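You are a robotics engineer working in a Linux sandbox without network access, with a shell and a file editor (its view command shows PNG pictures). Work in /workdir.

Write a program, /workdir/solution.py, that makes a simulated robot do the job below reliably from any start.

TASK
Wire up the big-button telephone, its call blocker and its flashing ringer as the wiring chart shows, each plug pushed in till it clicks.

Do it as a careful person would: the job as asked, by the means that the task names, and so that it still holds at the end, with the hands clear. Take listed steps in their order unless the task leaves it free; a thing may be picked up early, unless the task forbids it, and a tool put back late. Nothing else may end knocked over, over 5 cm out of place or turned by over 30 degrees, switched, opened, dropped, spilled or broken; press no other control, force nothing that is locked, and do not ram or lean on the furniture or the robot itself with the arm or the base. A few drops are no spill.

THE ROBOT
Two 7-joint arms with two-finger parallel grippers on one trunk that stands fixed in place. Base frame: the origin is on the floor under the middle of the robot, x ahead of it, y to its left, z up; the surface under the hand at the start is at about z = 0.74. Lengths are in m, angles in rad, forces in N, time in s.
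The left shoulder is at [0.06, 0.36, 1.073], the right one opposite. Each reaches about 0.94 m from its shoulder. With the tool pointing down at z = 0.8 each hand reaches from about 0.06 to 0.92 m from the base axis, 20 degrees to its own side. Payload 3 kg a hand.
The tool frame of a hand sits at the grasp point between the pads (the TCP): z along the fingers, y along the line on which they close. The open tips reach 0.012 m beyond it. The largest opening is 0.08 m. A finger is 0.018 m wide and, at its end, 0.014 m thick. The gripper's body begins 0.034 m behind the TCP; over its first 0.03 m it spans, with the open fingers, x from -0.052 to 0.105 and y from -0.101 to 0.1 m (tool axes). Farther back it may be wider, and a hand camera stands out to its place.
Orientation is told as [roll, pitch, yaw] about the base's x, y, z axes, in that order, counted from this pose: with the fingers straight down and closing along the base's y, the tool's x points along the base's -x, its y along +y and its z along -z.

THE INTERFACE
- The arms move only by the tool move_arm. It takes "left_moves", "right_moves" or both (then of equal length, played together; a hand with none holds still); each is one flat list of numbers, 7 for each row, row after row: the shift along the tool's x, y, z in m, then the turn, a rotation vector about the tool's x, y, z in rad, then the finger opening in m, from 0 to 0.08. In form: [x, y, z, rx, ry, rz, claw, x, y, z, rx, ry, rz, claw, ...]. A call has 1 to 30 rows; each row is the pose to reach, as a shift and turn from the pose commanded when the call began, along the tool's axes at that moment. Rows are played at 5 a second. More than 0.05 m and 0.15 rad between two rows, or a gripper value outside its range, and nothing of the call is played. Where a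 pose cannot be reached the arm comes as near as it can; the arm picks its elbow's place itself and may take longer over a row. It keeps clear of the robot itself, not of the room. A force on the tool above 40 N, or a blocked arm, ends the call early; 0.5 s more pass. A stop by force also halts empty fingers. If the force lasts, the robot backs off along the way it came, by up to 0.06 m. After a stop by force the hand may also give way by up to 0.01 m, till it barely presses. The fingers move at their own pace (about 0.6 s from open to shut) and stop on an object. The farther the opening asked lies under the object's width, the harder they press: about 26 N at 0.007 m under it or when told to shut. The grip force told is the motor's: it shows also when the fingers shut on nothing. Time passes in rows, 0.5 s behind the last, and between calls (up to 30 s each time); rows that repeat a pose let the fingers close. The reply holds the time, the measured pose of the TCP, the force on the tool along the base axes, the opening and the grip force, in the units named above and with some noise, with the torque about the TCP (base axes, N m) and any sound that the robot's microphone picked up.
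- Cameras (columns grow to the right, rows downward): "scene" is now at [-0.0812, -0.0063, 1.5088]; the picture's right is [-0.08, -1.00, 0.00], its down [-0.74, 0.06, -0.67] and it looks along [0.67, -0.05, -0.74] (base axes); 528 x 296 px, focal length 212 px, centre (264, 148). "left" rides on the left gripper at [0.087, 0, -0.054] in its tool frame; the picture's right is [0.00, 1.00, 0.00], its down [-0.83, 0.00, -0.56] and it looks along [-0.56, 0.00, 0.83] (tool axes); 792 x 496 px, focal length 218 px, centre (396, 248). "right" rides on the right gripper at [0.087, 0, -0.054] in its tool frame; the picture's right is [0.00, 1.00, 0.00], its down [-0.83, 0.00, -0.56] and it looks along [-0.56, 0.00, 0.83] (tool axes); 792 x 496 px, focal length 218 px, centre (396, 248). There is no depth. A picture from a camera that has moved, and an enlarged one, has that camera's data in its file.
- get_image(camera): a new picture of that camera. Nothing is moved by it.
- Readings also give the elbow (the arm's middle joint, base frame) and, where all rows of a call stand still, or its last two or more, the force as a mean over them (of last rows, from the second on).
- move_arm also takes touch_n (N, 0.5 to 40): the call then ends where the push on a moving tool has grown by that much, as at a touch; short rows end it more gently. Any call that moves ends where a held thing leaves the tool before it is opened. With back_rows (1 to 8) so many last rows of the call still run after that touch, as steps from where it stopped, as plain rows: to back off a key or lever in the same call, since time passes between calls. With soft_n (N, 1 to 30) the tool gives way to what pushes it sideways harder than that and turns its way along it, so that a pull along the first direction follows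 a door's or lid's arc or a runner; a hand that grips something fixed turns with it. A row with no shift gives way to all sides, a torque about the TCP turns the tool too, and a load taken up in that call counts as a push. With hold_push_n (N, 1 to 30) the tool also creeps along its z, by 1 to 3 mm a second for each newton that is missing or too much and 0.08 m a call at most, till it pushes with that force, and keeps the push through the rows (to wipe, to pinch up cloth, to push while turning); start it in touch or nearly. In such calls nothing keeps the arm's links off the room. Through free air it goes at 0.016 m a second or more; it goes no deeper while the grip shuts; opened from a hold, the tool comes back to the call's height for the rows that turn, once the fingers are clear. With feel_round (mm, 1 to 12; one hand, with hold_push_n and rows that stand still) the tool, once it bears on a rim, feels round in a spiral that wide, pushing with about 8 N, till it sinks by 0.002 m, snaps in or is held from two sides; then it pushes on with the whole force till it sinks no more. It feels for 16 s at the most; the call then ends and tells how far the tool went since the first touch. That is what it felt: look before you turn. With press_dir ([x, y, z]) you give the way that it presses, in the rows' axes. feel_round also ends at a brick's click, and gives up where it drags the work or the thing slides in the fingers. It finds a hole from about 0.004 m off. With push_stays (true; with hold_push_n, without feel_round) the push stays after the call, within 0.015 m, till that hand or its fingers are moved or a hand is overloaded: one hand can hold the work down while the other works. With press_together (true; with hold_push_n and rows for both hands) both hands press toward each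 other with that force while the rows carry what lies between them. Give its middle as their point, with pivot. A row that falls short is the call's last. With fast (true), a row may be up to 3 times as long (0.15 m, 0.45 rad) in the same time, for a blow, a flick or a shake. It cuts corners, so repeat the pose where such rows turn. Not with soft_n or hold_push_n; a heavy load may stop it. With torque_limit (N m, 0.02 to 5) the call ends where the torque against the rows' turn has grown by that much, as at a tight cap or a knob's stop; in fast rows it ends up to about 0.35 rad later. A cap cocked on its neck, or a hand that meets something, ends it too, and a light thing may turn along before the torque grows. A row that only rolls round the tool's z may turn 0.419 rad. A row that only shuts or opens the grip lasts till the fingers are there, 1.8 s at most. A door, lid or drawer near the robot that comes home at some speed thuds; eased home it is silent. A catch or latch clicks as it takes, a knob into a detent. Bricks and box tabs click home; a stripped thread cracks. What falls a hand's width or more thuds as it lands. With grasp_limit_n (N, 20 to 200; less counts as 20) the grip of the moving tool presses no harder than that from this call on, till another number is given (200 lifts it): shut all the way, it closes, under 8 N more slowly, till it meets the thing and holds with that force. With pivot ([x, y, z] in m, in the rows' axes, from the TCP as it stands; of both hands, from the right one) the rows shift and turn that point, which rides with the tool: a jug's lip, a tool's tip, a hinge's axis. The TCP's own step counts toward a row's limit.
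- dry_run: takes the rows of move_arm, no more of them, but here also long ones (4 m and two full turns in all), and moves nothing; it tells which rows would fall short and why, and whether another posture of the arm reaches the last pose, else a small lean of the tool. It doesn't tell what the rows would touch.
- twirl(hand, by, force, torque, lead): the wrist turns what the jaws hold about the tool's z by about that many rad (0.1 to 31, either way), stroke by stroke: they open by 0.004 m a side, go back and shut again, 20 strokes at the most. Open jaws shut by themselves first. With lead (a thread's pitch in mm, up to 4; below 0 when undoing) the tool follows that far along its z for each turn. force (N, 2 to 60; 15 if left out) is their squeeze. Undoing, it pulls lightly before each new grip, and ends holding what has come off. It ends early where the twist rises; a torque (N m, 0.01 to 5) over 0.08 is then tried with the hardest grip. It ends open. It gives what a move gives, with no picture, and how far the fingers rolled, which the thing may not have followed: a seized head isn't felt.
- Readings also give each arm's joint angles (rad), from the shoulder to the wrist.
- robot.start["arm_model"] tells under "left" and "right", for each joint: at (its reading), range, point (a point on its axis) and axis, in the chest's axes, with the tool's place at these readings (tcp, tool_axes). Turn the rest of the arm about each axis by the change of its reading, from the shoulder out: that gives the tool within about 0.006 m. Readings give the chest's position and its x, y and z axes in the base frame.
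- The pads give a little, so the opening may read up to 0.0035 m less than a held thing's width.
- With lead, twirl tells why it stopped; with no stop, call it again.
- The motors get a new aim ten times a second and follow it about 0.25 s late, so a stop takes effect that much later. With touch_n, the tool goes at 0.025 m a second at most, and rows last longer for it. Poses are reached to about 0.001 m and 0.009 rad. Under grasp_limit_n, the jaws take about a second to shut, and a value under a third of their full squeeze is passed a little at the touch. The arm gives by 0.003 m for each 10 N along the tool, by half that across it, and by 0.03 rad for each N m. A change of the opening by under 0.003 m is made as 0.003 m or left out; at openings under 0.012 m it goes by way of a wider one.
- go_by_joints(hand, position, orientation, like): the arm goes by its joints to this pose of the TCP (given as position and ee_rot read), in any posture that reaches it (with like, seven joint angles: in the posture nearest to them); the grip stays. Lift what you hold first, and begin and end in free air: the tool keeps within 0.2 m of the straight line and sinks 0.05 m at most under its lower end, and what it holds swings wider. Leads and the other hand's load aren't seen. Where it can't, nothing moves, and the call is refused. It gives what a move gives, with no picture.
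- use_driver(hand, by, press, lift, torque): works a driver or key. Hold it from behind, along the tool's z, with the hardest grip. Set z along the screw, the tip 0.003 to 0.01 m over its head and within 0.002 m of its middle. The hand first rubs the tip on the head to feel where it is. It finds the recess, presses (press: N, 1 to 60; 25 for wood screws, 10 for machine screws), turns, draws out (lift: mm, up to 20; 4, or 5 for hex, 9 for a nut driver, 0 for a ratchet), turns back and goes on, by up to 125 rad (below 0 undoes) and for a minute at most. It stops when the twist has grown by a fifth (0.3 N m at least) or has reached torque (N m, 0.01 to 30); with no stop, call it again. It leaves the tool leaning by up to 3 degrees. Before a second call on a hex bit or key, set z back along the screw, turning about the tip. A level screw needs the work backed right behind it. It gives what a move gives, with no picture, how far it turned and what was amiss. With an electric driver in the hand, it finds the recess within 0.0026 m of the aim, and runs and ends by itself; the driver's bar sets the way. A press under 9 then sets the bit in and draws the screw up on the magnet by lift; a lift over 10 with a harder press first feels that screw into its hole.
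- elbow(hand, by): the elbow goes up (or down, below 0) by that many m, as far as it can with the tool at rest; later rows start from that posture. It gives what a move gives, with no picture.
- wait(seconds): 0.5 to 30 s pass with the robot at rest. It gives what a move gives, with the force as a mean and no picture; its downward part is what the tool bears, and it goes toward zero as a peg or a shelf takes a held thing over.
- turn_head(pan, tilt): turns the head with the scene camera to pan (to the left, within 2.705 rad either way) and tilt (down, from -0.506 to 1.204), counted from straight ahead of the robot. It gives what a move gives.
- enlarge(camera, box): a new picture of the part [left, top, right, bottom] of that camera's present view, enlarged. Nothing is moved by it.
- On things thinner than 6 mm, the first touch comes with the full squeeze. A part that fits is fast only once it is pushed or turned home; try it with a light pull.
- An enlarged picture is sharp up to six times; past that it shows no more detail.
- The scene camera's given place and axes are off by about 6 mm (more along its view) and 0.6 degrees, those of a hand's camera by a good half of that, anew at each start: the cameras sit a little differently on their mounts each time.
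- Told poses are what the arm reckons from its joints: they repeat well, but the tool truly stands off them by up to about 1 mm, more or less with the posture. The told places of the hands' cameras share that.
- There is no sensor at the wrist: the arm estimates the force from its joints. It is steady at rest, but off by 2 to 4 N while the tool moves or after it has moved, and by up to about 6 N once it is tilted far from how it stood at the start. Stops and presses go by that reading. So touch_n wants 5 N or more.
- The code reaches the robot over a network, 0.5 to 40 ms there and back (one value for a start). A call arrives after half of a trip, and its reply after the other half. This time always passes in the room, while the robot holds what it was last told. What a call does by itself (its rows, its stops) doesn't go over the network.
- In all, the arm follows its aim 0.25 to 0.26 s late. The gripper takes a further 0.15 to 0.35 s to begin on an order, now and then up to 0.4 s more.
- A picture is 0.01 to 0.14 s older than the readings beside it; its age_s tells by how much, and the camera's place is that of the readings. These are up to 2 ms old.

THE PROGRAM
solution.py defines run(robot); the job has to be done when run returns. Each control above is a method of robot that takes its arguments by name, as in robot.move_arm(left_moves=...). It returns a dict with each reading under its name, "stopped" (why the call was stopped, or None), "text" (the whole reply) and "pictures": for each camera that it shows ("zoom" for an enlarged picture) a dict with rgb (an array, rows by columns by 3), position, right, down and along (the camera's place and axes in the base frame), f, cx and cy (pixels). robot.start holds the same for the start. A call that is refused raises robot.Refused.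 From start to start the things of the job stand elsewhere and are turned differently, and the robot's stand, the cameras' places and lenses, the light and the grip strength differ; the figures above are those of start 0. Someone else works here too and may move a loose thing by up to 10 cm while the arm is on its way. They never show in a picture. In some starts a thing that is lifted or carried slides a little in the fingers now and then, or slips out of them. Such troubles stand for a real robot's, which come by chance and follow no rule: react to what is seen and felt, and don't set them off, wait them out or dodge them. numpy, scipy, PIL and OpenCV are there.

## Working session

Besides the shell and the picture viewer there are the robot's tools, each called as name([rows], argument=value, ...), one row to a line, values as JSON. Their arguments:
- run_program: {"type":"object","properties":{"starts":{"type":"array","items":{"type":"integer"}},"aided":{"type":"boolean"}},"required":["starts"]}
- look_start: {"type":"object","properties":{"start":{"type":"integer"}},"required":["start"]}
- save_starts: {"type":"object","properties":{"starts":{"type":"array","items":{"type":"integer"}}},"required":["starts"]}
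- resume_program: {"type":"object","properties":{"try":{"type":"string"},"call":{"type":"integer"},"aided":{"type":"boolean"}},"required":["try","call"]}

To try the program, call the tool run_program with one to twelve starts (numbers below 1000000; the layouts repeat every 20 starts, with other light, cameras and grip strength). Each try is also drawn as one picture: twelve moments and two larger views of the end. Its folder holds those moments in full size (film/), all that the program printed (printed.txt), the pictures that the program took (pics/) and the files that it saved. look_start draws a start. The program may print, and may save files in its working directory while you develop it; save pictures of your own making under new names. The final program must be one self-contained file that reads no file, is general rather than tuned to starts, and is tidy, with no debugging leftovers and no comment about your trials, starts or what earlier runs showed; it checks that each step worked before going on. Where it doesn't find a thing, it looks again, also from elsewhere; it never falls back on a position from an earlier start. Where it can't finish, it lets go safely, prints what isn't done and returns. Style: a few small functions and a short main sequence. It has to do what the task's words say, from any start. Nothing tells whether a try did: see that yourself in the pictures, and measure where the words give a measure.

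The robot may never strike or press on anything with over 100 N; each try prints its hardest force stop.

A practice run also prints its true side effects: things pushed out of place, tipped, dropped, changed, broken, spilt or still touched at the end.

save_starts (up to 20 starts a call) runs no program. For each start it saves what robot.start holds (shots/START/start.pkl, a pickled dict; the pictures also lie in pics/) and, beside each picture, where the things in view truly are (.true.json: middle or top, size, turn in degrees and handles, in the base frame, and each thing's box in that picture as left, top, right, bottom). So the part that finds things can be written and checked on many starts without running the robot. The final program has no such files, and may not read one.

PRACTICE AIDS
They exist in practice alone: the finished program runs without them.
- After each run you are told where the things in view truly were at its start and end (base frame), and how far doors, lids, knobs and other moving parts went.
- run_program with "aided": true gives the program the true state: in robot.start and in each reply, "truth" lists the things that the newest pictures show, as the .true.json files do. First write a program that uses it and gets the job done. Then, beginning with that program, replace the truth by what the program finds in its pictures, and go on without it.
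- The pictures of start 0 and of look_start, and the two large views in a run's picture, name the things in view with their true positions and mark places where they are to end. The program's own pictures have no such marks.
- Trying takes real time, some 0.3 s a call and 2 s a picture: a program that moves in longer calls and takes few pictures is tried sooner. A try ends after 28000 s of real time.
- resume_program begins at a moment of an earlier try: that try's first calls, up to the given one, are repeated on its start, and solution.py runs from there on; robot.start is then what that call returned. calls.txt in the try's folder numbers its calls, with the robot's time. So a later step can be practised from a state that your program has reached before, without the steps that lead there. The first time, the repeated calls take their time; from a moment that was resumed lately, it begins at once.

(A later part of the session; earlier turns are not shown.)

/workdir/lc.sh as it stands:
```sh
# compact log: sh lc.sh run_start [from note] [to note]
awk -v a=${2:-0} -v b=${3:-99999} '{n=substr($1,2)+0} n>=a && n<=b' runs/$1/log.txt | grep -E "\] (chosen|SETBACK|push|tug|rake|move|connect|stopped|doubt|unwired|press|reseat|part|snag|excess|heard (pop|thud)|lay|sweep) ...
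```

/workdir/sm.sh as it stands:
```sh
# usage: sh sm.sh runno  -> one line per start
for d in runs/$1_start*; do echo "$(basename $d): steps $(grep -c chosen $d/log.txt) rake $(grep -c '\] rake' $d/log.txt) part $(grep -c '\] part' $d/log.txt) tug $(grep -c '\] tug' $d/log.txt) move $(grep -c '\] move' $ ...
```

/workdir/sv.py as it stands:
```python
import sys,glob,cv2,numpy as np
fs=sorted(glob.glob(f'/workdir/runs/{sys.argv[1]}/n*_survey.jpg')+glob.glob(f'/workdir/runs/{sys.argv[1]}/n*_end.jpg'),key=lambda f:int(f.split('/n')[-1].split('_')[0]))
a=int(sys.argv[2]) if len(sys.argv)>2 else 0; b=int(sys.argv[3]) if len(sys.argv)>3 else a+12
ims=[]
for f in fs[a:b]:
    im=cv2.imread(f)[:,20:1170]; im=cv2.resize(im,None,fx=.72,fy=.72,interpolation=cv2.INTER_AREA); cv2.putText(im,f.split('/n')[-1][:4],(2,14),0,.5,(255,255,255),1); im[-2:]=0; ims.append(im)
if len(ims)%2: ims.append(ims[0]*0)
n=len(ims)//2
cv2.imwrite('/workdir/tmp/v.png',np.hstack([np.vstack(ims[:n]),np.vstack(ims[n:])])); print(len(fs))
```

run_program(starts=[121,122,123,124,125,129,133,134,135,137,138,139])

```text
start 121: the program ran to its end; ended at 1158 s after 797 calls; force stops 0; side effects: none; picture: runs/032_start121/film.png
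truly, at the start (base frame, m): grey telephone lead middle [0.643, 0.125, 0.746]; grey lead plug middle [0.678, 0.274, 0.746], turned -12.0 degrees; grey lead plug middle [0.596, -0.021, 0.746], turned 159.0 degrees; white telephone lead middle [0.633, -0.119, 0.743]; white lead plug middle [0.621, 0.138, 0.746], turned 3.0 degrees; white lead plug middle [0.643, -0.377, 0.746], turned -178.0 degrees; blue telephone lead middle [0.605, -0.332, 0.743]; blue lead plug middle [0.643, -0.168, 0.746], turned -15.0 degrees; blue lead plug middle [0.568, -0.496, 0.746], turned 167.0 degrees; black telephone lead middle [0.693, -0.092, 0.743]; black lead plug middle [0.722, 0.061, 0.746], turned -11.0 degrees; black lead plug middle [0.663, -0.245, 0.746], turned 169.0 degrees; red telephone lead middle [0.566, -0.023, 0.743]; red lead plug middle [0.592, 0.282, 0.746], turned -5.0 degrees; red lead plug middle [0.542, -0.328, 0.746], turned 175.0 degrees; big-button telephone handset middle [0.825, -0.281, 0.815], turned -97.0 degrees
truly, at the end (base frame, m): grey telephone lead middle [0.673, 0.245, 0.759]; grey lead plug middle [0.758, 0.295, 0.77], turned -93.0 degrees; grey lead plug middle [0.752, 0.191, 0.77], turned -93.0 degrees; white telephone lead middle [0.632, -0.019, 0.752]; white lead plug middle [0.749, 0.144, 0.77], turned -91.0 degrees; white lead plug middle [0.734, -0.175, 0.769], turned -93.0 degrees; blue telephone lead middle [0.64, -0.318, 0.757]; blue lead plug middle [0.729, -0.265, 0.77], turned -93.0 degrees; blue lead plug middle [0.722, -0.396, 0.77], turned -94.0 degrees; black telephone lead middle [0.659, 0.051, 0.758]; black lead plug middle [0.745, 0.099, 0.769], turned -95.0 degrees; black lead plug middle [0.74, 0.004, 0.77],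 turned -92.0 degrees; red telephone lead middle [0.604, -0.245, 0.751]; red lead plug middle [0.737, -0.044, 0.77], turned -93.0 degrees; red lead plug middle [0.716, -0.452, 0.769], turned -93.0 degrees; big-button telephone handset middle [0.836, -0.286, 0.815], turned -93.0 degrees
Done: all ten plugs have clicked in.

start 122: the program ran to its end; ended at 1182 s after 800 calls; force stops 0; side effects: none; picture: runs/032_start122/film.png
truly, at the start (base frame, m): grey telephone lead middle [0.653, 0.407, 0.743]; grey lead plug middle [0.666, 0.56, 0.746], turned -5.0 degrees; grey lead plug middle [0.638, 0.255, 0.746], turned 173.0 degrees; white telephone lead middle [0.614, 0.006, 0.743]; white lead plug middle [0.589, 0.263, 0.746], turned 5.0 degrees; white lead plug middle [0.638, -0.251, 0.746], turned -175.0 degrees; blue telephone lead middle [0.696, -0.059, 0.743]; blue lead plug middle [0.668, 0.107, 0.746], turned 9.0 degrees; blue lead plug middle [0.723, -0.225, 0.746], turned -171.0 degrees; black telephone lead middle [0.576, 0.167, 0.747]; black lead plug middle [0.682, 0.28, 0.746], turned -38.0 degrees; black lead plug middle [0.473, 0.073, 0.705], turned 137.0 degrees; red telephone lead middle [0.574, 0.245, 0.743]; red lead plug middle [0.558, 0.551, 0.746], turned 3.0 degrees; red lead plug middle [0.591, -0.061, 0.746], turned -177.0 degrees; big-button telephone handset middle [0.848, -0.034, 0.815], turned -87.0 degrees
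truly, at the end (base frame, m): grey telephone lead middle [0.624, 0.472, 0.76]; grey lead plug middle [0.699, 0.536, 0.77], turned -84.0 degrees; grey lead plug middle [0.71, 0.433, 0.77], turned -84.0 degrees; white telephone lead middle [0.623, 0.21, 0.753]; white lead plug middle [0.714, 0.387, 0.77], turned -84.0 degrees; white lead plug middle [0.746, 0.06, 0.77], turned -83.0 degrees; blue telephone lead middle [0.676, -0.104, 0.756]; blue lead plug middle [0.756, -0.029, 0.77], turned -85.0 degrees; blue lead plug middle [0.768, -0.152, 0.77], turned -84.0 degrees; black telephone lead middle [0.671, 0.325, 0.766]; black lead plug middle [0.726, 0.247, 0.77], turned -86.0 degrees; black lead plug middle [0.716, 0.341, 0.77], turned -85.0 degrees; red telephone lead middle [0.629, -0.02, 0.751]; red lead plug middle [0.731, 0.199, 0.77], turned -85.0 degrees; red lead plug middle [0.771, -0.208, 0.77], turned -85.0 degrees; big-button telephone handset middle [0.864, -0.034, 0.815], turned -85.0 degrees
Done: all ten plugs have clicked in.

start 123: the program ran to its end; ended at 1090 s after 741 calls; force stops 1, the hardest at 40 N; side effects: none; picture: runs/032_start123/film.png
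truly, at the start (base frame, m): grey telephone lead middle [0.624, 0.117, 0.743]; grey lead plug middle [0.615, 0.27, 0.746], turned 3.0 degrees; grey lead plug middle [0.631, -0.036, 0.746], turned -177.0 degrees; white telephone lead middle [0.663, -0.158, 0.744]; white lead plug middle [0.693, 0.095, 0.746], turned 3.0 degrees; white lead plug middle [0.646, -0.411, 0.75], turned -175.0 degrees; blue telephone lead middle [0.638, -0.349, 0.743]; blue lead plug middle [0.609, -0.183, 0.746], turned 10.0 degrees; blue lead plug middle [0.665, -0.515, 0.746], turned -172.0 degrees; black telephone lead middle [0.685, -0.196, 0.773]; black lead plug middle [0.655, -0.058, 0.746], turned -4.0 degrees; black lead plug middle [0.791, -0.284, 0.804], turned -112.0 degrees; red telephone lead middle [0.571, -0.038, 0.743]; red lead plug middle [0.564, 0.268, 0.746], turned 1.0 degrees; red lead plug middle [0.578, -0.344, 0.746], turned -179.0 degrees; big-button telephone handset middle [0.791, -0.321, 0.815], turned -104.0 degrees
truly, at the end (base frame, m): grey telephone lead middle [0.685, 0.214, 0.761]; grey lead plug middle [0.772, 0.262, 0.77], turned -96.0 degrees; grey lead plug middle [0.761, 0.158, 0.77], turned -96.0 degrees; white telephone lead middle [0.632, -0.044, 0.752]; white lead plug middle [0.755, 0.112, 0.77], turned -96.0 degrees; white lead plug middle [0.721, -0.219, 0.77], turned -97.0 degrees; blue telephone lead middle [0.617, -0.366, 0.756]; blue lead plug middle [0.711, -0.308, 0.77], turned -97.0 degrees; blue lead plug middle [0.698, -0.427, 0.77], turned -96.0 degrees; black telephone lead middle [0.661, 0.019, 0.76]; black lead plug middle [0.749, 0.067, 0.77], turned -96.0 degrees; black lead plug middle [0.739, -0.028, 0.77], turned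 -96.0 degrees; red telephone lead middle [0.589, -0.269, 0.751]; red lead plug middle [0.733, -0.075, 0.77], turned -96.0 degrees; red lead plug middle [0.689, -0.482, 0.77], turned -97.0 degrees; big-button telephone handset middle [0.816, -0.335, 0.815], turned -96.0 degrees
Done: all ten plugs have clicked in.

start 124: the program ran to its end; ended at 1784 s after 1183 calls; force stops 2, the hardest at 40 N; side effects: none; picture: runs/032_start124/film.png
truly, at the start (base frame, m): grey telephone lead middle [0.628, 0.294, 0.743]; grey lead plug middle [0.614, 0.446, 0.746], turned 5.0 degrees; grey lead plug middle [0.64, 0.142, 0.746], turned -175.0 degrees; white telephone lead middle [0.595, 0.042, 0.743]; white lead plug middle [0.596, 0.3, 0.746], turned 1.0 degrees; white lead plug middle [0.593, -0.216, 0.746], turned 180.0 degrees; blue telephone lead middle [0.632, -0.188, 0.744]; blue lead plug middle [0.675, -0.026, 0.746], turned -20.0 degrees; blue lead plug middle [0.62, -0.354, 0.746], turned -176.0 degrees; black telephone lead middle [0.587, -0.073, 0.747]; black lead plug middle [0.455, -0.02, 0.72], turned 81.0 degrees; black lead plug middle [0.68, -0.188, 0.746], turned -165.0 degrees; red telephone lead middle [0.599, -0.027, 0.744]; red lead plug middle [0.541, 0.272, 0.746], turned 12.0 degrees; red lead plug middle [0.676, -0.319, 0.746], turned -160.0 degrees; big-button telephone handset middle [0.827, -0.158, 0.815], turned -86.0 degrees
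truly, at the end (base frame, m): grey telephone lead middle [0.625, 0.343, 0.756]; grey lead plug middle [0.702, 0.406, 0.77], turned -88.0 degrees; grey lead plug middle [0.707, 0.302, 0.77], turned -87.0 degrees; white telephone lead middle [0.61, 0.095, 0.753]; white lead plug middle [0.711, 0.256, 0.77], turned -87.0 degrees; white lead plug middle [0.729, -0.056, 0.77], turned -86.0 degrees; blue telephone lead middle [0.651, -0.219, 0.76]; blue lead plug middle [0.735, -0.146, 0.77], turned 89.0 degrees; blue lead plug middle [0.741, -0.285, 0.77], turned -95.0 degrees; black telephone lead middle [0.642, 0.18, 0.763]; black lead plug middle [0.711, 0.21, 0.77], turned 80.0 degrees; black lead plug middle [0.717, 0.116, 0.77], turned 86.0 degrees; red telephone lead middle [0.656, -0.15, 0.75]; red lead plug middle [0.719, 0.067, 0.77], turned -87.0 degrees; red lead plug middle [0.743, -0.341, 0.77], turned -87.0 degrees; big-button telephone handset middle [0.842, -0.155, 0.815], turned -87.0 degrees
Done: all ten plugs have clicked in.

start 125: the program ran to its end; ended at 1406 s after 967 calls; force stops 0; side effects: none; picture: runs/032_start125/film.png
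truly, at the start (base frame, m): grey telephone lead middle [0.592, 0.205, 0.743]; grey lead plug middle [0.61, 0.357, 0.746], turned -7.0 degrees; grey lead plug middle [0.572, 0.053, 0.746], turned 173.0 degrees; white telephone lead middle [0.556, -0.128, 0.743]; white lead plug middle [0.524, 0.127, 0.746], turned 7.0 degrees; white lead plug middle [0.588, -0.385, 0.746], turned -173.0 degrees; blue telephone lead middle [0.503, -0.166, 0.743]; blue lead plug middle [0.505, 0.003, 0.746], turned -1.0 degrees; blue lead plug middle [0.501, -0.334, 0.746], turned 179.0 degrees; black telephone lead middle [0.601, 0.004, 0.743]; black lead plug middle [0.62, 0.159, 0.746], turned -7.0 degrees; black lead plug middle [0.581, -0.151, 0.746], turned 173.0 degrees; red telephone lead middle [0.48, -0.007, 0.743]; red lead plug middle [0.493, 0.299, 0.746], turned -2.0 degrees; red lead plug middle [0.467, -0.313, 0.746], turned 178.0 degrees; big-button telephone handset middle [0.752, -0.246, 0.815], turned -96.0 degrees
truly, at the end (base frame, m): grey telephone lead middle [0.62, 0.285, 0.76]; grey lead plug middle [0.707, 0.333, 0.77], turned -96.0 degrees; grey lead plug middle [0.695, 0.229, 0.77], turned -96.0 degrees; white telephone lead middle [0.562, 0.033, 0.752]; white lead plug middle [0.691, 0.183, 0.77], turned -95.0 degrees; white lead plug middle [0.657, -0.13, 0.77], turned -97.0 degrees; blue telephone lead middle [0.555, -0.272, 0.758]; blue lead plug middle [0.649, -0.219, 0.77], turned -96.0 degrees; blue lead plug middle [0.632, -0.355, 0.77], turned -97.0 degrees; black telephone lead middle [0.596, 0.091, 0.758]; black lead plug middle [0.683, 0.138, 0.77], turned -97.0 degrees; black lead plug middle [0.673, 0.043, 0.77], turned -96.0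 degrees; red telephone lead middle [0.524, -0.198, 0.751]; red lead plug middle [0.668, -0.004, 0.77], turned -96.0 degrees; red lead plug middle [0.624, -0.411, 0.77], turned -96.0 degrees; big-button telephone handset middle [0.754, -0.246, 0.815], turned -96.0 degrees
Done: all ten plugs have clicked in.

start 129: the program ran to its end; ended at 1230 s after 852 calls; force stops 0; side effects: none; picture: runs/032_start129/film.png
truly, at the start (base frame, m): grey telephone lead middle [0.682, 0.25, 0.743]; grey lead plug middle [0.657, 0.401, 0.746], turned 9.0 degrees; grey lead plug middle [0.706, 0.099, 0.746], turned -171.0 degrees; white telephone lead middle [0.686, 0.025, 0.743]; white lead plug middle [0.663, 0.281, 0.746], turned 7.0 degrees; white lead plug middle [0.711, -0.23, 0.746], turned -169.0 degrees; blue telephone lead middle [0.68, -0.173, 0.743]; blue lead plug middle [0.631, -0.012, 0.746], turned 16.0 degrees; blue lead plug middle [0.728, -0.335, 0.746], turned -165.0 degrees; black telephone lead middle [0.561, -0.054, 0.744]; black lead plug middle [0.458, -0.012, 0.669], turned 159.0 degrees; black lead plug middle [0.701, -0.112, 0.747], turned -137.0 degrees; red telephone lead middle [0.537, 0.058, 0.743]; red lead plug middle [0.493, 0.361, 0.746], turned 8.0 degrees; red lead plug middle [0.583, -0.245, 0.746], turned -172.0 degrees; big-button telephone handset middle [0.829, -0.125, 0.815], turned -83.0 degrees
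truly, at the end (base frame, m): grey telephone lead middle [0.62, 0.372, 0.755]; grey lead plug middle [0.695, 0.435, 0.77], turned -86.0 degrees; grey lead plug middle [0.705, 0.331, 0.769], turned -85.0 degrees; white telephone lead middle [0.61, 0.117, 0.752]; white lead plug middle [0.709, 0.285, 0.77], turned -85.0 degrees; white lead plug middle [0.736, -0.021, 0.77], turned -85.0 degrees; blue telephone lead middle [0.665, -0.195, 0.757]; blue lead plug middle [0.744, -0.111, 0.77], turned -85.0 degrees; blue lead plug middle [0.756, -0.255, 0.77], turned -85.0 degrees; black telephone lead middle [0.668, 0.227, 0.767]; black lead plug middle [0.71, 0.239, 0.77], turned -86.0 degrees; black lead plug middle [0.719, 0.145, 0.77], turned -88.0 degrees; red telephone lead middle [0.619, -0.121, 0.751]; red lead plug middle [0.723, 0.096, 0.77], turned -85.0 degrees; red lead plug middle [0.759, -0.311, 0.77], turned -86.0 degrees; big-button telephone handset middle [0.852, -0.117, 0.815], turned -85.0 degrees
Done: all ten plugs have clicked in.

start 133: the program ran to its end; ended at 1328 s after 884 calls; force stops 0; side effects: none; picture: runs/032_start133/film.png
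truly, at the start (base frame, m): grey telephone lead middle [0.625, 0.203, 0.743]; grey lead plug middle [0.601, 0.354, 0.746], turned 9.0 degrees; grey lead plug middle [0.647, 0.052, 0.746], turned -171.0 degrees; white telephone lead middle [0.616, -0.144, 0.743]; white lead plug middle [0.603, 0.112, 0.746], turned 2.0 degrees; white lead plug middle [0.612, -0.399, 0.746], turned -174.0 degrees; blue telephone lead middle [0.688, -0.194, 0.743]; blue lead plug middle [0.692, -0.025, 0.746], turned -1.0 degrees; blue lead plug middle [0.684, -0.362, 0.746], turned 179.0 degrees; black telephone lead middle [0.725, -0.181, 0.743]; black lead plug middle [0.721, -0.025, 0.746], turned 1.0 degrees; black lead plug middle [0.728, -0.338, 0.746], turned -179.0 degrees; red telephone lead middle [0.582, -0.035, 0.743]; red lead plug middle [0.545, 0.268, 0.746], turned 8.0 degrees; red lead plug middle [0.644, -0.332, 0.746], turned -160.0 degrees; big-button telephone handset middle [0.853, -0.237, 0.815], turned -92.0 degrees
truly, at the end (base frame, m): grey telephone lead middle [0.676, 0.284, 0.76]; grey lead plug middle [0.757, 0.34, 0.77], turned -91.0 degrees; grey lead plug middle [0.757, 0.236, 0.77], turned -90.0 degrees; white telephone lead middle [0.654, 0.021, 0.753]; white lead plug middle [0.758, 0.19, 0.77], turned -90.0 degrees; white lead plug middle [0.756, -0.133, 0.77], turned -90.0 degrees; blue telephone lead middle [0.668, -0.292, 0.756]; blue lead plug middle [0.756, -0.223, 0.77], turned -90.0 degrees; blue lead plug middle [0.755, -0.352, 0.77], turned -90.0 degrees; black telephone lead middle [0.672, 0.091, 0.757]; black lead plug middle [0.755, 0.145, 0.77], turned -91.0 degrees; black lead plug middle [0.754, 0.049, 0.77], turned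 -90.0 degrees; red telephone lead middle [0.633, -0.203, 0.75]; red lead plug middle [0.754, 0.002, 0.77], turned -91.0 degrees; red lead plug middle [0.752, -0.408, 0.77], turned -90.0 degrees; big-button telephone handset middle [0.863, -0.238, 0.815], turned -90.0 degrees
Done: all ten plugs have clicked in.

start 134: the program ran to its end; ended at 1665 s after 1227 calls; force stops 0; side effects: none; picture: runs/032_start134/film.png
truly, at the start (base frame, m): grey telephone lead middle [0.703, 0.216, 0.743]; grey lead plug middle [0.731, 0.366, 0.746], turned -11.0 degrees; grey lead plug middle [0.673, 0.066, 0.746], turned 169.0 degrees; white telephone lead middle [0.655, 0.027, 0.743]; white lead plug middle [0.662, 0.285, 0.746], turned -2.0 degrees; white lead plug middle [0.646, -0.231, 0.746], turned 178.0 degrees; blue telephone lead middle [0.684, -0.248, 0.743]; blue lead plug middle [0.677, -0.08, 0.746], turned 2.0 degrees; blue lead plug middle [0.69, -0.416, 0.746], turned -178.0 degrees; black telephone lead middle [0.715, -0.024, 0.743]; black lead plug middle [0.719, 0.132, 0.746], turned -2.0 degrees; black lead plug middle [0.709, -0.18, 0.746], turned 178.0 degrees; red telephone lead middle [0.61, -0.035, 0.743]; red lead plug middle [0.585, 0.27, 0.746], turned 5.0 degrees; red lead plug middle [0.636, -0.34, 0.746], turned -175.0 degrees; big-button telephone handset middle [0.869, -0.231, 0.815], turned -90.0 degrees
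truly, at the end (base frame, m): grey telephone lead middle [0.706, 0.293, 0.76]; grey lead plug middle [0.788, 0.348, 0.77], turned -93.0 degrees; grey lead plug middle [0.785, 0.244, 0.769], turned -90.0 degrees; white telephone lead middle [0.672, 0.035, 0.752]; white lead plug middle [0.784, 0.198, 0.77], turned -91.0 degrees; white lead plug middle [0.778, -0.122, 0.77], turned -90.0 degrees; blue telephone lead middle [0.686, -0.28, 0.756]; blue lead plug middle [0.776, -0.211, 0.77], turned -92.0 degrees; blue lead plug middle [0.771, -0.344, 0.77], turned -91.0 degrees; black telephone lead middle [0.698, 0.097, 0.757]; black lead plug middle [0.781, 0.152, 0.77], turned -91.0 degrees; black lead plug middle [0.779, 0.057, 0.77], turned -91.0 degrees; red telephone lead middle [0.652, -0.199, 0.754]; red lead plug middle [0.778, 0.009, 0.77], turned -91.0 degrees; red lead plug middle [0.767, -0.4, 0.77], turned -92.0 degrees; big-button telephone handset middle [0.882, -0.229, 0.815], turned -91.0 degrees
Done: all ten plugs have clicked in.

start 135: the program ran to its end; ended at 1284 s after 864 calls; force stops 0; side effects: none; picture: runs/032_start135/film.png
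truly, at the start (base frame, m): grey telephone lead middle [0.617, 0.298, 0.743]; grey lead plug middle [0.631, 0.45, 0.746], turned -5.0 degrees; grey lead plug middle [0.602, 0.146, 0.746], turned 175.0 degrees; white telephone lead middle [0.564, 0.141, 0.743]; white lead plug middle [0.573, 0.398, 0.746], turned -2.0 degrees; white lead plug middle [0.553, -0.117, 0.746], turned 178.0 degrees; blue telephone lead middle [0.653, -0.163, 0.743]; blue lead plug middle [0.631, 0.004, 0.746], turned 8.0 degrees; blue lead plug middle [0.676, -0.33, 0.746], turned -172.0 degrees; black telephone lead middle [0.631, 0.111, 0.743]; black lead plug middle [0.675, 0.261, 0.746], turned -17.0 degrees; black lead plug middle [0.585, -0.039, 0.746], turned 163.0 degrees; red telephone lead middle [0.531, -0.003, 0.743]; red lead plug middle [0.516, 0.303, 0.746], turned 3.0 degrees; red lead plug middle [0.546, -0.309, 0.746], turned -177.0 degrees; big-button telephone handset middle [0.816, -0.082, 0.815], turned -88.0 degrees
truly, at the end (base frame, m): grey telephone lead middle [0.608, 0.424, 0.76]; grey lead plug middle [0.688, 0.484, 0.77], turned -89.0 degrees; grey lead plug middle [0.691, 0.379, 0.77], turned -88.0 degrees; white telephone lead middle [0.589, 0.168, 0.752]; white lead plug middle [0.693, 0.333, 0.77], turned -87.0 degrees; white lead plug middle [0.706, 0.019, 0.77], turned -87.0 degrees; blue telephone lead middle [0.625, -0.147, 0.756]; blue lead plug middle [0.709, -0.071, 0.77], turned -88.0 degrees; blue lead plug middle [0.713, -0.208, 0.77], turned -88.0 degrees; black telephone lead middle [0.613, 0.23, 0.758]; black lead plug middle [0.693, 0.288, 0.77], turned -88.0 degrees; black lead plug middle [0.697, 0.192, 0.77], turned -87.0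 degrees; red telephone lead middle [0.583, -0.068, 0.751]; red lead plug middle [0.698, 0.144, 0.77], turned -88.0 degrees; red lead plug middle [0.713, -0.264, 0.769], turned -89.0 degrees; big-button telephone handset middle [0.817, -0.082, 0.815], turned -88.0 degrees
Done: all ten plugs have clicked in.

start 137: the program ran to its end; ended at 1470 s after 926 calls; force stops 0; side effects: none; picture: runs/032_start137/film.png
truly, at the start (base frame, m): grey telephone lead middle [0.577, 0.122, 0.745]; grey lead plug middle [0.663, 0.248, 0.746], turned -39.0 degrees; grey lead plug middle [0.519, -0.017, 0.746], turned 165.0 degrees; white telephone lead middle [0.505, 0.011, 0.743]; white lead plug middle [0.551, 0.264, 0.746], turned -8.0 degrees; white lead plug middle [0.474, -0.244, 0.746], turned 175.0 degrees; blue telephone lead middle [0.57, -0.318, 0.743]; blue lead plug middle [0.532, -0.154, 0.746], turned 14.0 degrees; blue lead plug middle [0.606, -0.483, 0.746], turned -167.0 degrees; black telephone lead middle [0.443, -0.068, 0.723]; black lead plug middle [0.382, -0.055, 0.612], turned -129.0 degrees; black lead plug middle [0.549, -0.143, 0.747], turned 49.0 degrees; red telephone lead middle [0.543, -0.013, 0.746]; red lead plug middle [0.615, 0.267, 0.746], turned -16.0 degrees; red lead plug middle [0.545, -0.296, 0.746], turned 170.0 degrees; big-button telephone handset middle [0.742, -0.278, 0.815], turned -96.0 degrees
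truly, at the end (base frame, m): grey telephone lead middle [0.609, 0.251, 0.761]; grey lead plug middle [0.696, 0.3, 0.77], turned -95.0 degrees; grey lead plug middle [0.685, 0.197, 0.771], turned -96.0 degrees; white telephone lead middle [0.553, 0.005, 0.752]; white lead plug middle [0.68, 0.151, 0.77], turned -95.0 degrees; white lead plug middle [0.648, -0.162, 0.77], turned -97.0 degrees; blue telephone lead middle [0.543, -0.314, 0.755]; blue lead plug middle [0.637, -0.251, 0.77], turned -96.0 degrees; blue lead plug middle [0.621, -0.388, 0.77], turned -96.0 degrees; black telephone lead middle [0.64, 0.1, 0.764]; black lead plug middle [0.674, 0.106, 0.769], turned -102.0 degrees; black lead plug middle [0.663, 0.011, 0.77], turned 83.0 degrees; red telephone lead middle [0.512, -0.221, 0.759]; red lead plug middle [0.658, -0.037, 0.77], turned 84.0 degrees; red lead plug middle [0.613, -0.443, 0.77], turned 83.0 degrees; big-button telephone handset middle [0.743, -0.278, 0.815], turned -96.0 degrees
Done: all ten plugs have clicked in.

start 138: the program ran to its end; ended at 1227 s after 858 calls; force stops 0; side effects: none; picture: runs/032_start138/film.png
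truly, at the start (base frame, m): grey telephone lead middle [0.669, 0.229, 0.743]; grey lead plug middle [0.685, 0.382, 0.746], turned -6.0 degrees; grey lead plug middle [0.653, 0.077, 0.746], turned 174.0 degrees; white telephone lead middle [0.659, 0.002, 0.743]; white lead plug middle [0.64, 0.258, 0.746], turned 12.0 degrees; white lead plug middle [0.649, -0.255, 0.746], turned 177.0 degrees; blue telephone lead middle [0.636, -0.267, 0.743]; blue lead plug middle [0.625, -0.099, 0.746], turned 4.0 degrees; blue lead plug middle [0.649, -0.435, 0.746], turned -176.0 degrees; black telephone lead middle [0.699, 0.074, 0.743]; black lead plug middle [0.716, 0.229, 0.746], turned -7.0 degrees; black lead plug middle [0.681, -0.082, 0.746], turned 173.0 degrees; red telephone lead middle [0.56, 0.018, 0.743]; red lead plug middle [0.568, 0.325, 0.746], turned -1.0 degrees; red lead plug middle [0.553, -0.288, 0.746], turned 179.0 degrees; big-button telephone handset middle [0.817, -0.203, 0.815], turned -97.0 degrees
truly, at the end (base frame, m): grey telephone lead middle [0.664, 0.315, 0.755]; grey lead plug middle [0.737, 0.382, 0.77], turned -92.0 degrees; grey lead plug middle [0.736, 0.277, 0.77], turned -91.0 degrees; white telephone lead middle [0.626, 0.064, 0.752]; white lead plug middle [0.735, 0.231, 0.77], turned -91.0 degrees; white lead plug middle [0.73, -0.102, 0.77], turned -92.0 degrees; blue telephone lead middle [0.638, -0.256, 0.755]; blue lead plug middle [0.727, -0.192, 0.77], turned -91.0 degrees; blue lead plug middle [0.725, -0.311, 0.77], turned -91.0 degrees; black telephone lead middle [0.648, 0.133, 0.758]; black lead plug middle [0.732, 0.185, 0.77], turned -92.0 degrees; black lead plug middle [0.73, 0.09, 0.77], turned -91.0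 degrees; red telephone lead middle [0.602, -0.163, 0.75]; red lead plug middle [0.729, 0.042, 0.77], turned -91.0 degrees; red lead plug middle [0.721, -0.366, 0.769], turned -92.0 degrees; big-button telephone handset middle [0.834, -0.21, 0.815], turned -91.0 degrees
Done: all ten plugs have clicked in.

start 139: the program ran to its end; ended at 1186 s after 837 calls; force stops 1, the hardest at 40 N; side effects: none; picture: runs/032_start139/film.png
truly, at the start (base frame, m): grey telephone lead middle [0.632, 0.248, 0.743]; grey lead plug middle [0.632, 0.401, 0.746], turned 0.0 degrees; grey lead plug middle [0.63, 0.095, 0.746], turned 180.0 degrees; white telephone lead middle [0.53, 0.0, 0.743]; white lead plug middle [0.526, 0.257, 0.746], turned 1.0 degrees; white lead plug middle [0.552, -0.256, 0.746], turned -174.0 degrees; blue telephone lead middle [0.59, -0.222, 0.743]; blue lead plug middle [0.595, -0.053, 0.746], turned -2.0 degrees; blue lead plug middle [0.585, -0.39, 0.746], turned 178.0 degrees; black telephone lead middle [0.655, 0.07, 0.743]; black lead plug middle [0.669, 0.225, 0.746], turned -6.0 degrees; black lead plug middle [0.639, -0.086, 0.746], turned 174.0 degrees; red telephone lead middle [0.562, -0.06, 0.743]; red lead plug middle [0.624, 0.239, 0.746], turned -14.0 degrees; red lead plug middle [0.474, -0.352, 0.746], turned 163.0 degrees; big-button telephone handset middle [0.761, -0.178, 0.815], turned -99.0 degrees
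truly, at the end (base frame, m): grey telephone lead middle [0.62, 0.353, 0.759]; grey lead plug middle [0.702, 0.409, 0.77], turned -92.0 degrees; grey lead plug middle [0.699, 0.304, 0.77], turned -92.0 degrees; white telephone lead middle [0.585, 0.093, 0.753]; white lead plug middle [0.697, 0.258, 0.77], turned -91.0 degrees; white lead plug middle [0.687, -0.075, 0.77], turned -93.0 degrees; blue telephone lead middle [0.594, -0.229, 0.755]; blue lead plug middle [0.683, -0.166, 0.77], turned -93.0 degrees; blue lead plug middle [0.679, -0.283, 0.77], turned -92.0 degrees; black telephone lead middle [0.61, 0.161, 0.758]; black lead plug middle [0.694, 0.213, 0.77], turned -92.0 degrees; black lead plug middle [0.691, 0.118, 0.77], turned -92.0 degrees; red telephone lead middle [0.558, -0.129, 0.752]; red lead plug middle [0.688, 0.07, 0.77], turned 88.0 degrees; red lead plug middle [0.674, -0.339, 0.77], turned 88.0 degrees; big-button telephone handset middle [0.792, -0.184, 0.815], turned -93.0 degrees
Done: all ten plugs have clicked in.
```

```bash
cd /workdir; sh sm.sh 032; sh lc.sh 032_start124; sh lc.sh 032_start134; grep -h -B2 -A2 '\] stopped' runs/032_start123/log.txt runs/032_start139/log.txt | cut -c1-170; grep snag runs/032_*/log.txt | cut -c10-220
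```

```text
032_start121: steps 19 rake 1 part 0 tug 1 move 5 probes 18 setb 2 thud 0 stop 0  end 10 0
032_start122: steps 21 rake 2 part 2 tug 1 move 5 probes 11 setb 1 thud 0 stop 0  end 10 0
032_start123: steps 17 rake 2 part 0 tug 0 move 5 probes 10 setb 0 thud 0 stop 1  end 10 0
032_start124: steps 33 rake 3 part 5 tug 3 move 9 probes 11 setb 3 thud 0 stop 2  end 10 0
032_start125: steps 25 rake 2 part 3 tug 2 move 6 probes 21 setb 1 thud 0 stop 0  end 10 0
032_start129: steps 20 rake 3 part 0 tug 3 move 3 probes 15 setb 1 thud 0 stop 0  end 10 0
032_start133: steps 25 rake 3 part 4 tug 1 move 7 probes 10 setb 1 thud 0 stop 0  end 10 0
032_start134: steps 34 rake 1 part 1 tug 9 move 11 probes 11 setb 9 thud 0 stop 0  end 10 0
032_start135: steps 24 rake 4 part 0 tug 0 move 7 probes 10 setb 3 thud 0 stop 0  end 10 0
032_start137: steps 28 rake 7 part 1 tug 2 move 6 probes 10 setb 3 thud 0 stop 0  end 10 0
032_start138: steps 22 rake 5 part 0 tug 3 move 3 probes 19 setb 3 thud 0 stop 0  end 10 0
032_start139: steps 19 rake 2 part 0 tug 0 move 6 probes 19 setb 2 thud 0 stop 1  end 10 0

[11c30] black .592 .068 -1.3 |rake
[16c51] black .589 .131 -1.1 |connect r power block 6 V .3 |excess .008 |INWAY
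[26c81] black .588 .130 -1.1 |connect r power block 6 V .3 |OK
[38c131] white* .099 .123 1.5 |move .696 [.099 .123] [.149 .124] .0
[44c157] grey -.043 .096 1.6 |connect l line terminal LINE .3 |OK
[56c204] grey .248 .087 -1.4 |part grey .0 .4
[62c226] grey .237 .072 -1.2 |rake
[67c247] grey .241 .127 -1.6 |part blue .0 .4
[73c269] grey .242 .126 -1.6 |move 1.114 [.242 .126] [.167 .124 ] .5
[79c296] grey .189 .142 -1.2 |part grey .0 -.4 |row 10 (left hand): 40 N |drag .012 True
[86c318] grey .193 .136 -1.2 |part blue .0 .4
[92c341] grey .204 .170 -1.5 |part grey .0 -.4 |row 13 (left hand): 40 N |drag .012 True
[99c363] grey .205 .151 -1.4 |move .499 [.205 .151] [.180 .124 ] .0
[105c390] grey .201 .137 -1.2 |tug 1.035 [.17 .149] [.145 .153] .0 |SETBACK the fingers did not close on the grey 
[112c414] grey .204 .139 -1.3 |rake
[117c434] black .322 .314 -3.1 |tug 5.06 [.317 .234] [.274 .182] 1.1
[123c460] black .348 .233 -2.0 |connect l call blocker 6 V .12 |OK
[136c513] white* .62 .165 -1.6 |move .688 [.62 .165] [.595 .196] .0
[142c539] blue .523 .109 -1.6 |connect r flashing ringer BELL .4 |OK
[154c592] blue .439 .170 1.7 |connect r telephone BELL .3 |OK
[166c655] white .096 .133 1.0 |connect l call blocker PHONE .12 |excess .003 |INWAY
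[176c681] white .095 .133 1.0 |move .604 [.095 .133] [.095 .196 ] .0
[182c707] white .102 .194 1.0 |connect l call blocker PHONE .12 |push False 2 -.023 [1.572 25.528 -2.9 ] |push False 0 .000 [.349 -.881 .7 ] |press False False .003 .008 |doubt call blocker PHONE .07 |unwired call blocker PHONE
[200c792] white .572 .197 -1.6 |connect r telephone LINE .12 |OK
[212c848] white .143 .026 0.3 |tug 1.310 [.154 .060] [.154 .14 ] .0
[218c875] white .115 .106 0.4 |connect l call blocker PHONE .12 |OK
[230c934] red .742 .092 -1.0 |connect r flashing ringer 9 V .3 |OK
[242c981] red .289 .206 2.4 |connect r power block 9 V .12 |OK
[254c1031] grey .214 .185 -1.7 |move .942 [.214 .185] [.164 .178] .5
[260c1057] grey .173 .191 -1.3 |move .361 [.173 .191] [.148 .196 ] .0
[266c1083] grey .158 .215 -1.5 |move .311 [.158 .215] [.133 .214] .0
[272c1109] grey .143 .236 -1.7 |move .594 [.143 .236] [.143 .196] .5
[278c1136] grey .157 .216 -1.5 |connect l call blocker LINE .12 |OK

[11c30] white* .07 .138 1.6 |move .540 [.07 .138] [.12 .142] .0
[17c56] grey -.014 .069 1.4 |connect l line terminal LINE .3 |OK
[29c104] grey .23 .126 -1.4 |move .824 [.23 .126] [.205 .142] .0
[35c130] grey .205 .144 -1.3 |connect l call blocker LINE .12 |excess .003 |INWAY
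[45c156] grey .204 .144 -1.3 |move .823 [.204 .144] [.179 .106] .5
[51c182] grey .178 .108 -0.9 |connect l call blocker LINE .12 |excess .003 |INWAY
[61c208] grey .178 .106 -0.9 |move .623 [.178 .106] [.178 .16 ] .0
[67c234] grey .178 .161 -1.2 |connect l call blocker LINE .12 |OK
[79c278] black .218 .077 1.6 |rake
[84c298] black .22 .121 1.8 |move .656 [.22 .121] [.245 .142] -.5
[90c324] black .244 .150 1.8 |move .578 [.244 .150] [.219 .196 ] -.5
[96c350] black .216 .193 1.6 |connect l call blocker 6 V .12 |OK
[108c398] red* .106 .099 2.8 |tug 7.849 [.249 .084] [.289 .215] -.5 |excess .004 |INWAY
[115c479] red* .104 .106 2.8 |tug 8.215 [.270 .102] [.326 .218] -.5 |excess .003 |INWAY
[122c500] red* .107 .097 2.8 |tug 1.883 [.349 .154] [.399 .217] .0
[128c587] white* .186 .120 0.9 |move .285 [.186 .120] [.161 .16 ] .0 |SETBACK the white lead does not lie as it seem
[134c601] white* .184 .120 0.9 |tug .929 [.219 .146] [.194 .185] .0
[140c627] red* .11 .109 1.8 |move 1.377 [.11 .109] [.085 .178] -.5
[146c653] black .443 .11 -1.4 |part blue .0 .4
[152c675] black .443 .108 -1.4 |move .920 [.443 .108] [.368 .124] .0
[158c702] black .370 .125 -0.9 |connect l power block 6 V .12 |OK
[170c752] red* .627 .163 -1.0 |move .470 [.627 .163] [.677 .178 ] .0 |excess .006 |INWAY
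[177c772] red* .628 .162 -1.0 |tug 1.047 [.597 .184] [.647 .199] .0
[183c798] white* .638 .138 -1.2 |move 1.043 [.638 .138] [.613 .214] .0
[189c824] blue .748 .092 -1.5 |connect r flashing ringer BELL .4 |OK
[201c870] blue .44 .157 1.6 |connect r telephone BELL .3 |OK
[213c935] white .131 .148 1.0 |connect l call blocker PHONE .12 |OK
[226c996] white .647 .247 -1.6 |tug 3.232 [.506 .238] [.431 .186] .0 |excess .004 |INWAY
[233c1017] white .644 .246 -1.6 |tug 2.938 [.524 .243] [.449 .192] .0 |excess .004 |INWAY
[240c1038] white .303 .176 -2.1 |tug 1.568 [.335 .195] [.365 .160] .5 |SETBACK the white lead does not lie as it seem
[246c1053] white .590 .259 -1.8 |tug 2.607 [.487 .240] [.466 .229 ] .5
[252c1079] white .536 .215 -1.4 |connect r telephone LINE .12 |OK
[264c1132] red .644 .194 -1.1 |connect r flashing ringer 9 V .3 |OK
[276c1180] red .237 .201 1.8 |connect l power block 9 V .12 |OK
[59 c222] move 0.9323 [0.435  0.0679] [0.385 0.106] 0.0
[60 c224] close (array([0.4364, 0.0679, 0.006 ]), np.float64(-1.0258401071946437), np.float32(1.2079206))
[61 c228] stopped stopped in row 10 (right hand): the force on the tool passed its limit at 40 N (the readings are from after the stop); the commanded pose is now the mea
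[62 c230] grip 0.0042 0.25 0.0105 41.5 [0.4316 0.0703 0.0184]
[63 c240] phone 0.631 [0.5017 0.0139 0.    ] -0.1571
--
[178 c714] move 0.4414 [0.7061 0.2109] [0.7311 0.214 ] 0.5
[179 c716] close (array([0.7169, 0.2137, 0.006 ]), np.float64(-1.798732317789885), np.float32(0.0))
[180 c720] stopped stopped in row 11 (right hand): the force on the tool passed its limit at 40 N (the readings are from after the stop); the commanded pose is now the me
[181 c722] grip 0.0004 0.0 0.0112 30.2 [0.7113 0.2123 0.0135]
[182 c733] unwind right [ 1.101 -0.3   -1.021  2.63  -0.396  0.712  0.438]
start137/log.txt:[203 c755] snag stopped in row 2 ( [-0.0012 -0.0004  0.015 ] [0.6632 0.0941 0.7881] [-3.2  0.  -0.1] [ 0.672  0.716 -0.244  2.012 -0.002  0.061  0.403]
start137/log.txt:[215 c791] snag stopped in row 2 ( [-0.0004 -0.0002  0.0148] [0.6648 0.0922 0.7879] [-4.   0.5  0.1] [ 0.857  0.766 -0.37   1.97   0.565  0.105 -0.026]
```

```bash
cd /workdir && python3 sv.py 032_start124 4 18; sed -n '/^\[79 /,/^\[99 /p' runs/032_start124/log.txt | cut -c1-230
```

```text
34
[79 c296] chosen grey 0.1898 0.1428 0.006 -1.173 0.0003
[80 c297] part grey 0.0 -0.4
[81 c299] close (array([0.1898, 0.1422, 0.006 ]), np.float64(-1.173040314276527), np.float32(0.0024818697))
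[82 c304] stopped stopped in row 10 (left hand): the force on the tool passed its limit at 40 N (the readings are from after the stop); the commanded pose is now the measured one
[83 c304] drag 0.0122 True
[84 c314] phone 0.5727 [0.51  0.015 0.   ] 0.0
[85 c318] survey
[86 c318] chosen grey 0.1935 0.1363 0.006 -1.173 0.0003
[87 c319] part blue 0.0 0.4
[88 c321] close (array([0.216 , 0.1671, 0.006 ]), np.float64(1.6369397814343454), np.float32(2.3823073))
[89 c327] drag 0.0001 False
[90 c337] phone 0.5653 [0.51  0.015 0.   ] 0.0
[91 c341] survey
[92 c341] chosen grey 0.2049 0.1708 0.006 -1.4872 0.0001
[93 c342] part grey 0.0 -0.4
[94 c344] close (array([0.205 , 0.1701, 0.006 ]), np.float64(-1.5046528721554486), np.float32(0.3955851))
[95 c349] stopped stopped in row 13 (left hand): the force on the tool passed its limit at 40 N (the readings are from after the stop); the commanded pose is now the measured one
[96 c349] drag 0.0125 True
[97 c359] phone 0.5672 [0.51  0.015 0.   ] 0.0
[98 c363] survey
[99 c363] chosen grey 0.2059 0.1519 0.006 -1.3825 0.0001
```

View /workdir/tmp/v.png

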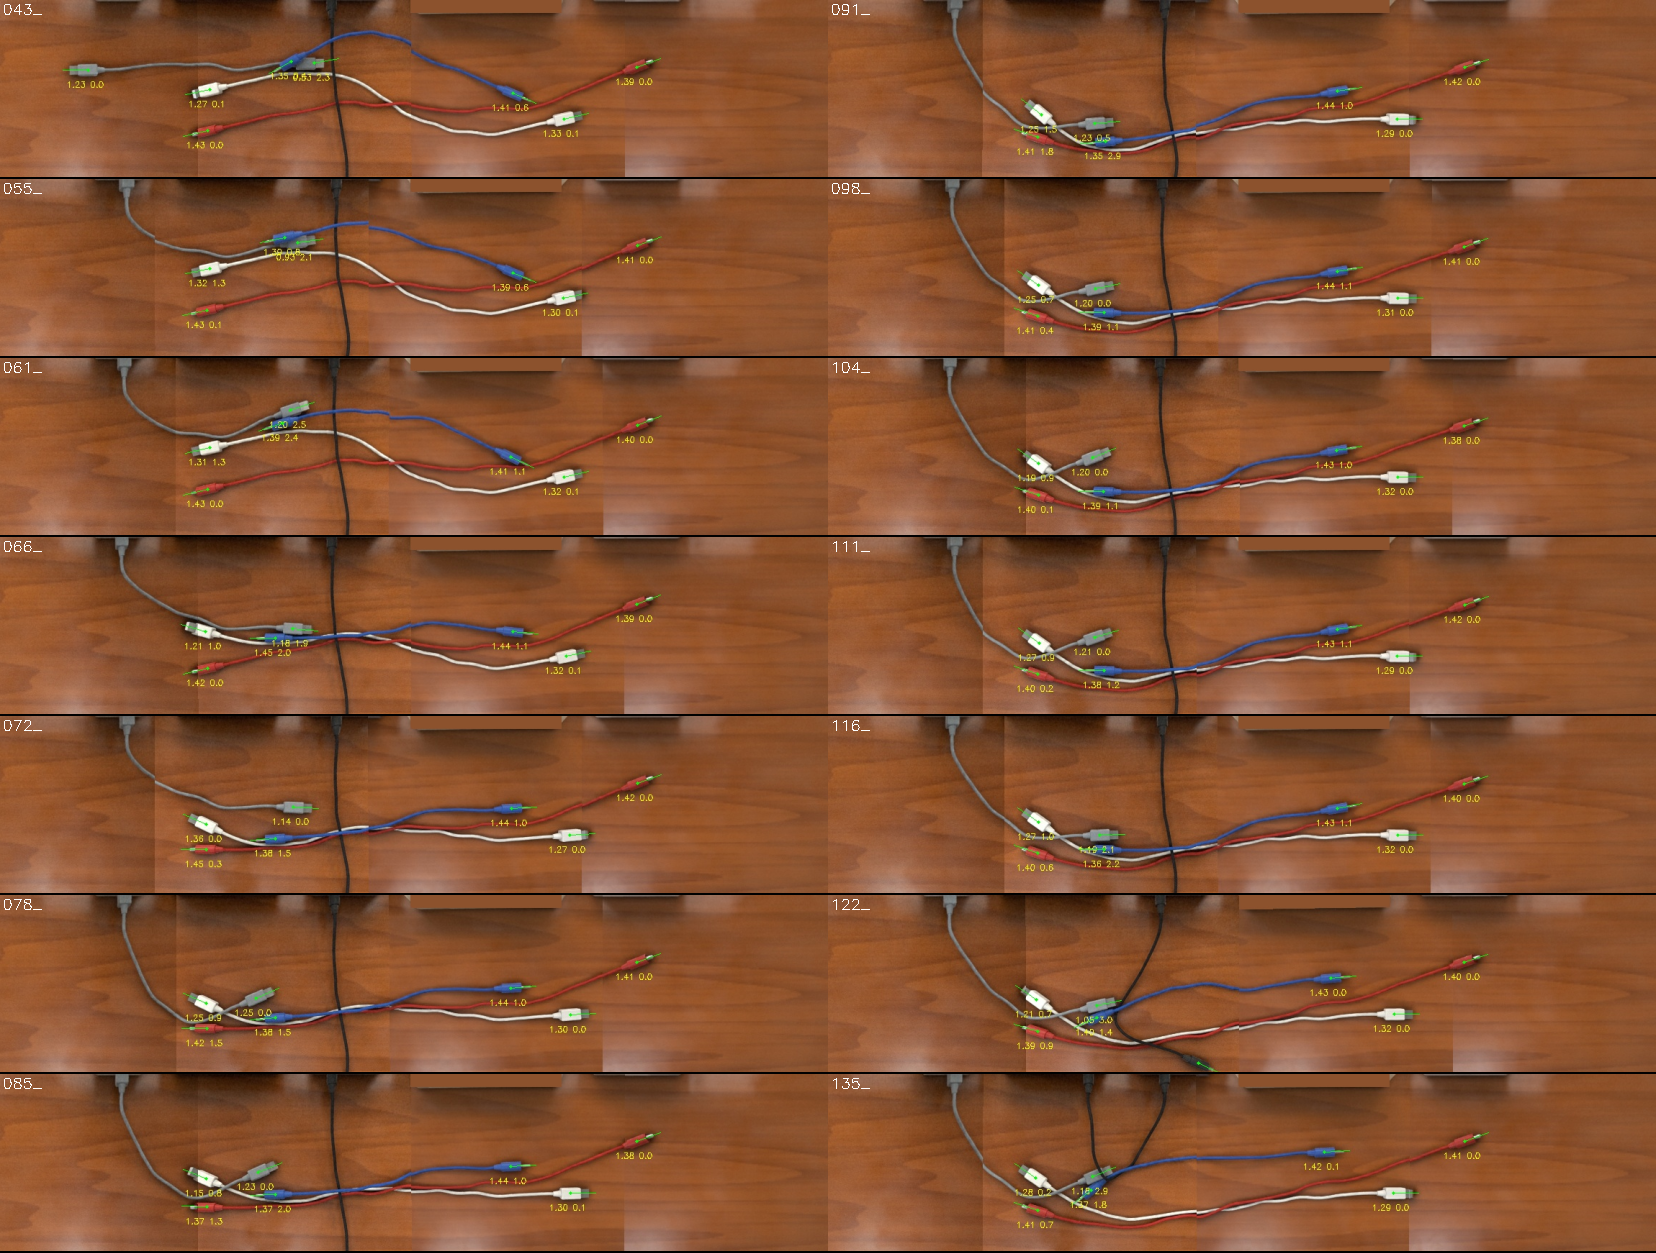

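```bash
cd /workdir && cat > tmp/t8.py <<'P'
import glob,re,collections,numpy as np
tips={'LINE':14,'PHONE':14,'V':10,'BELL':15}
ok=collections.defaultdict(list)
for f in sorted(glob.glob('/workdir/runs/0[23][028]_start*/log.txt')):
    if '020_' in f or '022' in f: continue
    pr=[];name=None
    for l in open(f):
        w=l.split('] ',1)[1] if '] ' in l else ''
        if w.startswith('connect'): name=' '.join(w.split()[2:-1]); pr=[]; n=l.split()[0]
        elif w.startswith('grip'): g=w.split()[1:5]
        elif w.startswith('probe'):
            v=[float(x) for x in re.findall(r'-?\d+\.?\d*',w)]; pr.append((round(tips[name.split()[-1]]-v[3]*1000,1),v[5]))
        elif name and pr and (w.startswith('push') or w.startswith('SETBACK')):
            if w.startswith('push True') and len(pr)<4: ok[name].append(pr[-1][0])
            else: print(f[14:26],n,name,g,[p[0] for p in pr],w[:22].strip())
            name=None
for k,v in ok.items(): print(k,np.percentile(v,[0,10,25,50,75,100]).round(1),len(v))
P
python3 tmp/t8.py
```

```text
Traceback (most recent call last):
  File "/workdir/tmp/t8.py", line 12, in <module>
    v=[float(x) for x in re.findall(r'-?\d+\.?\d*',w)]; pr.append((round(tips[name.split()[-1]]-v[3]*1000,1),v[5]))
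                                                                         ~~~~^^^^^^^^^^^^^^^^^^
KeyError: '0.12'
```

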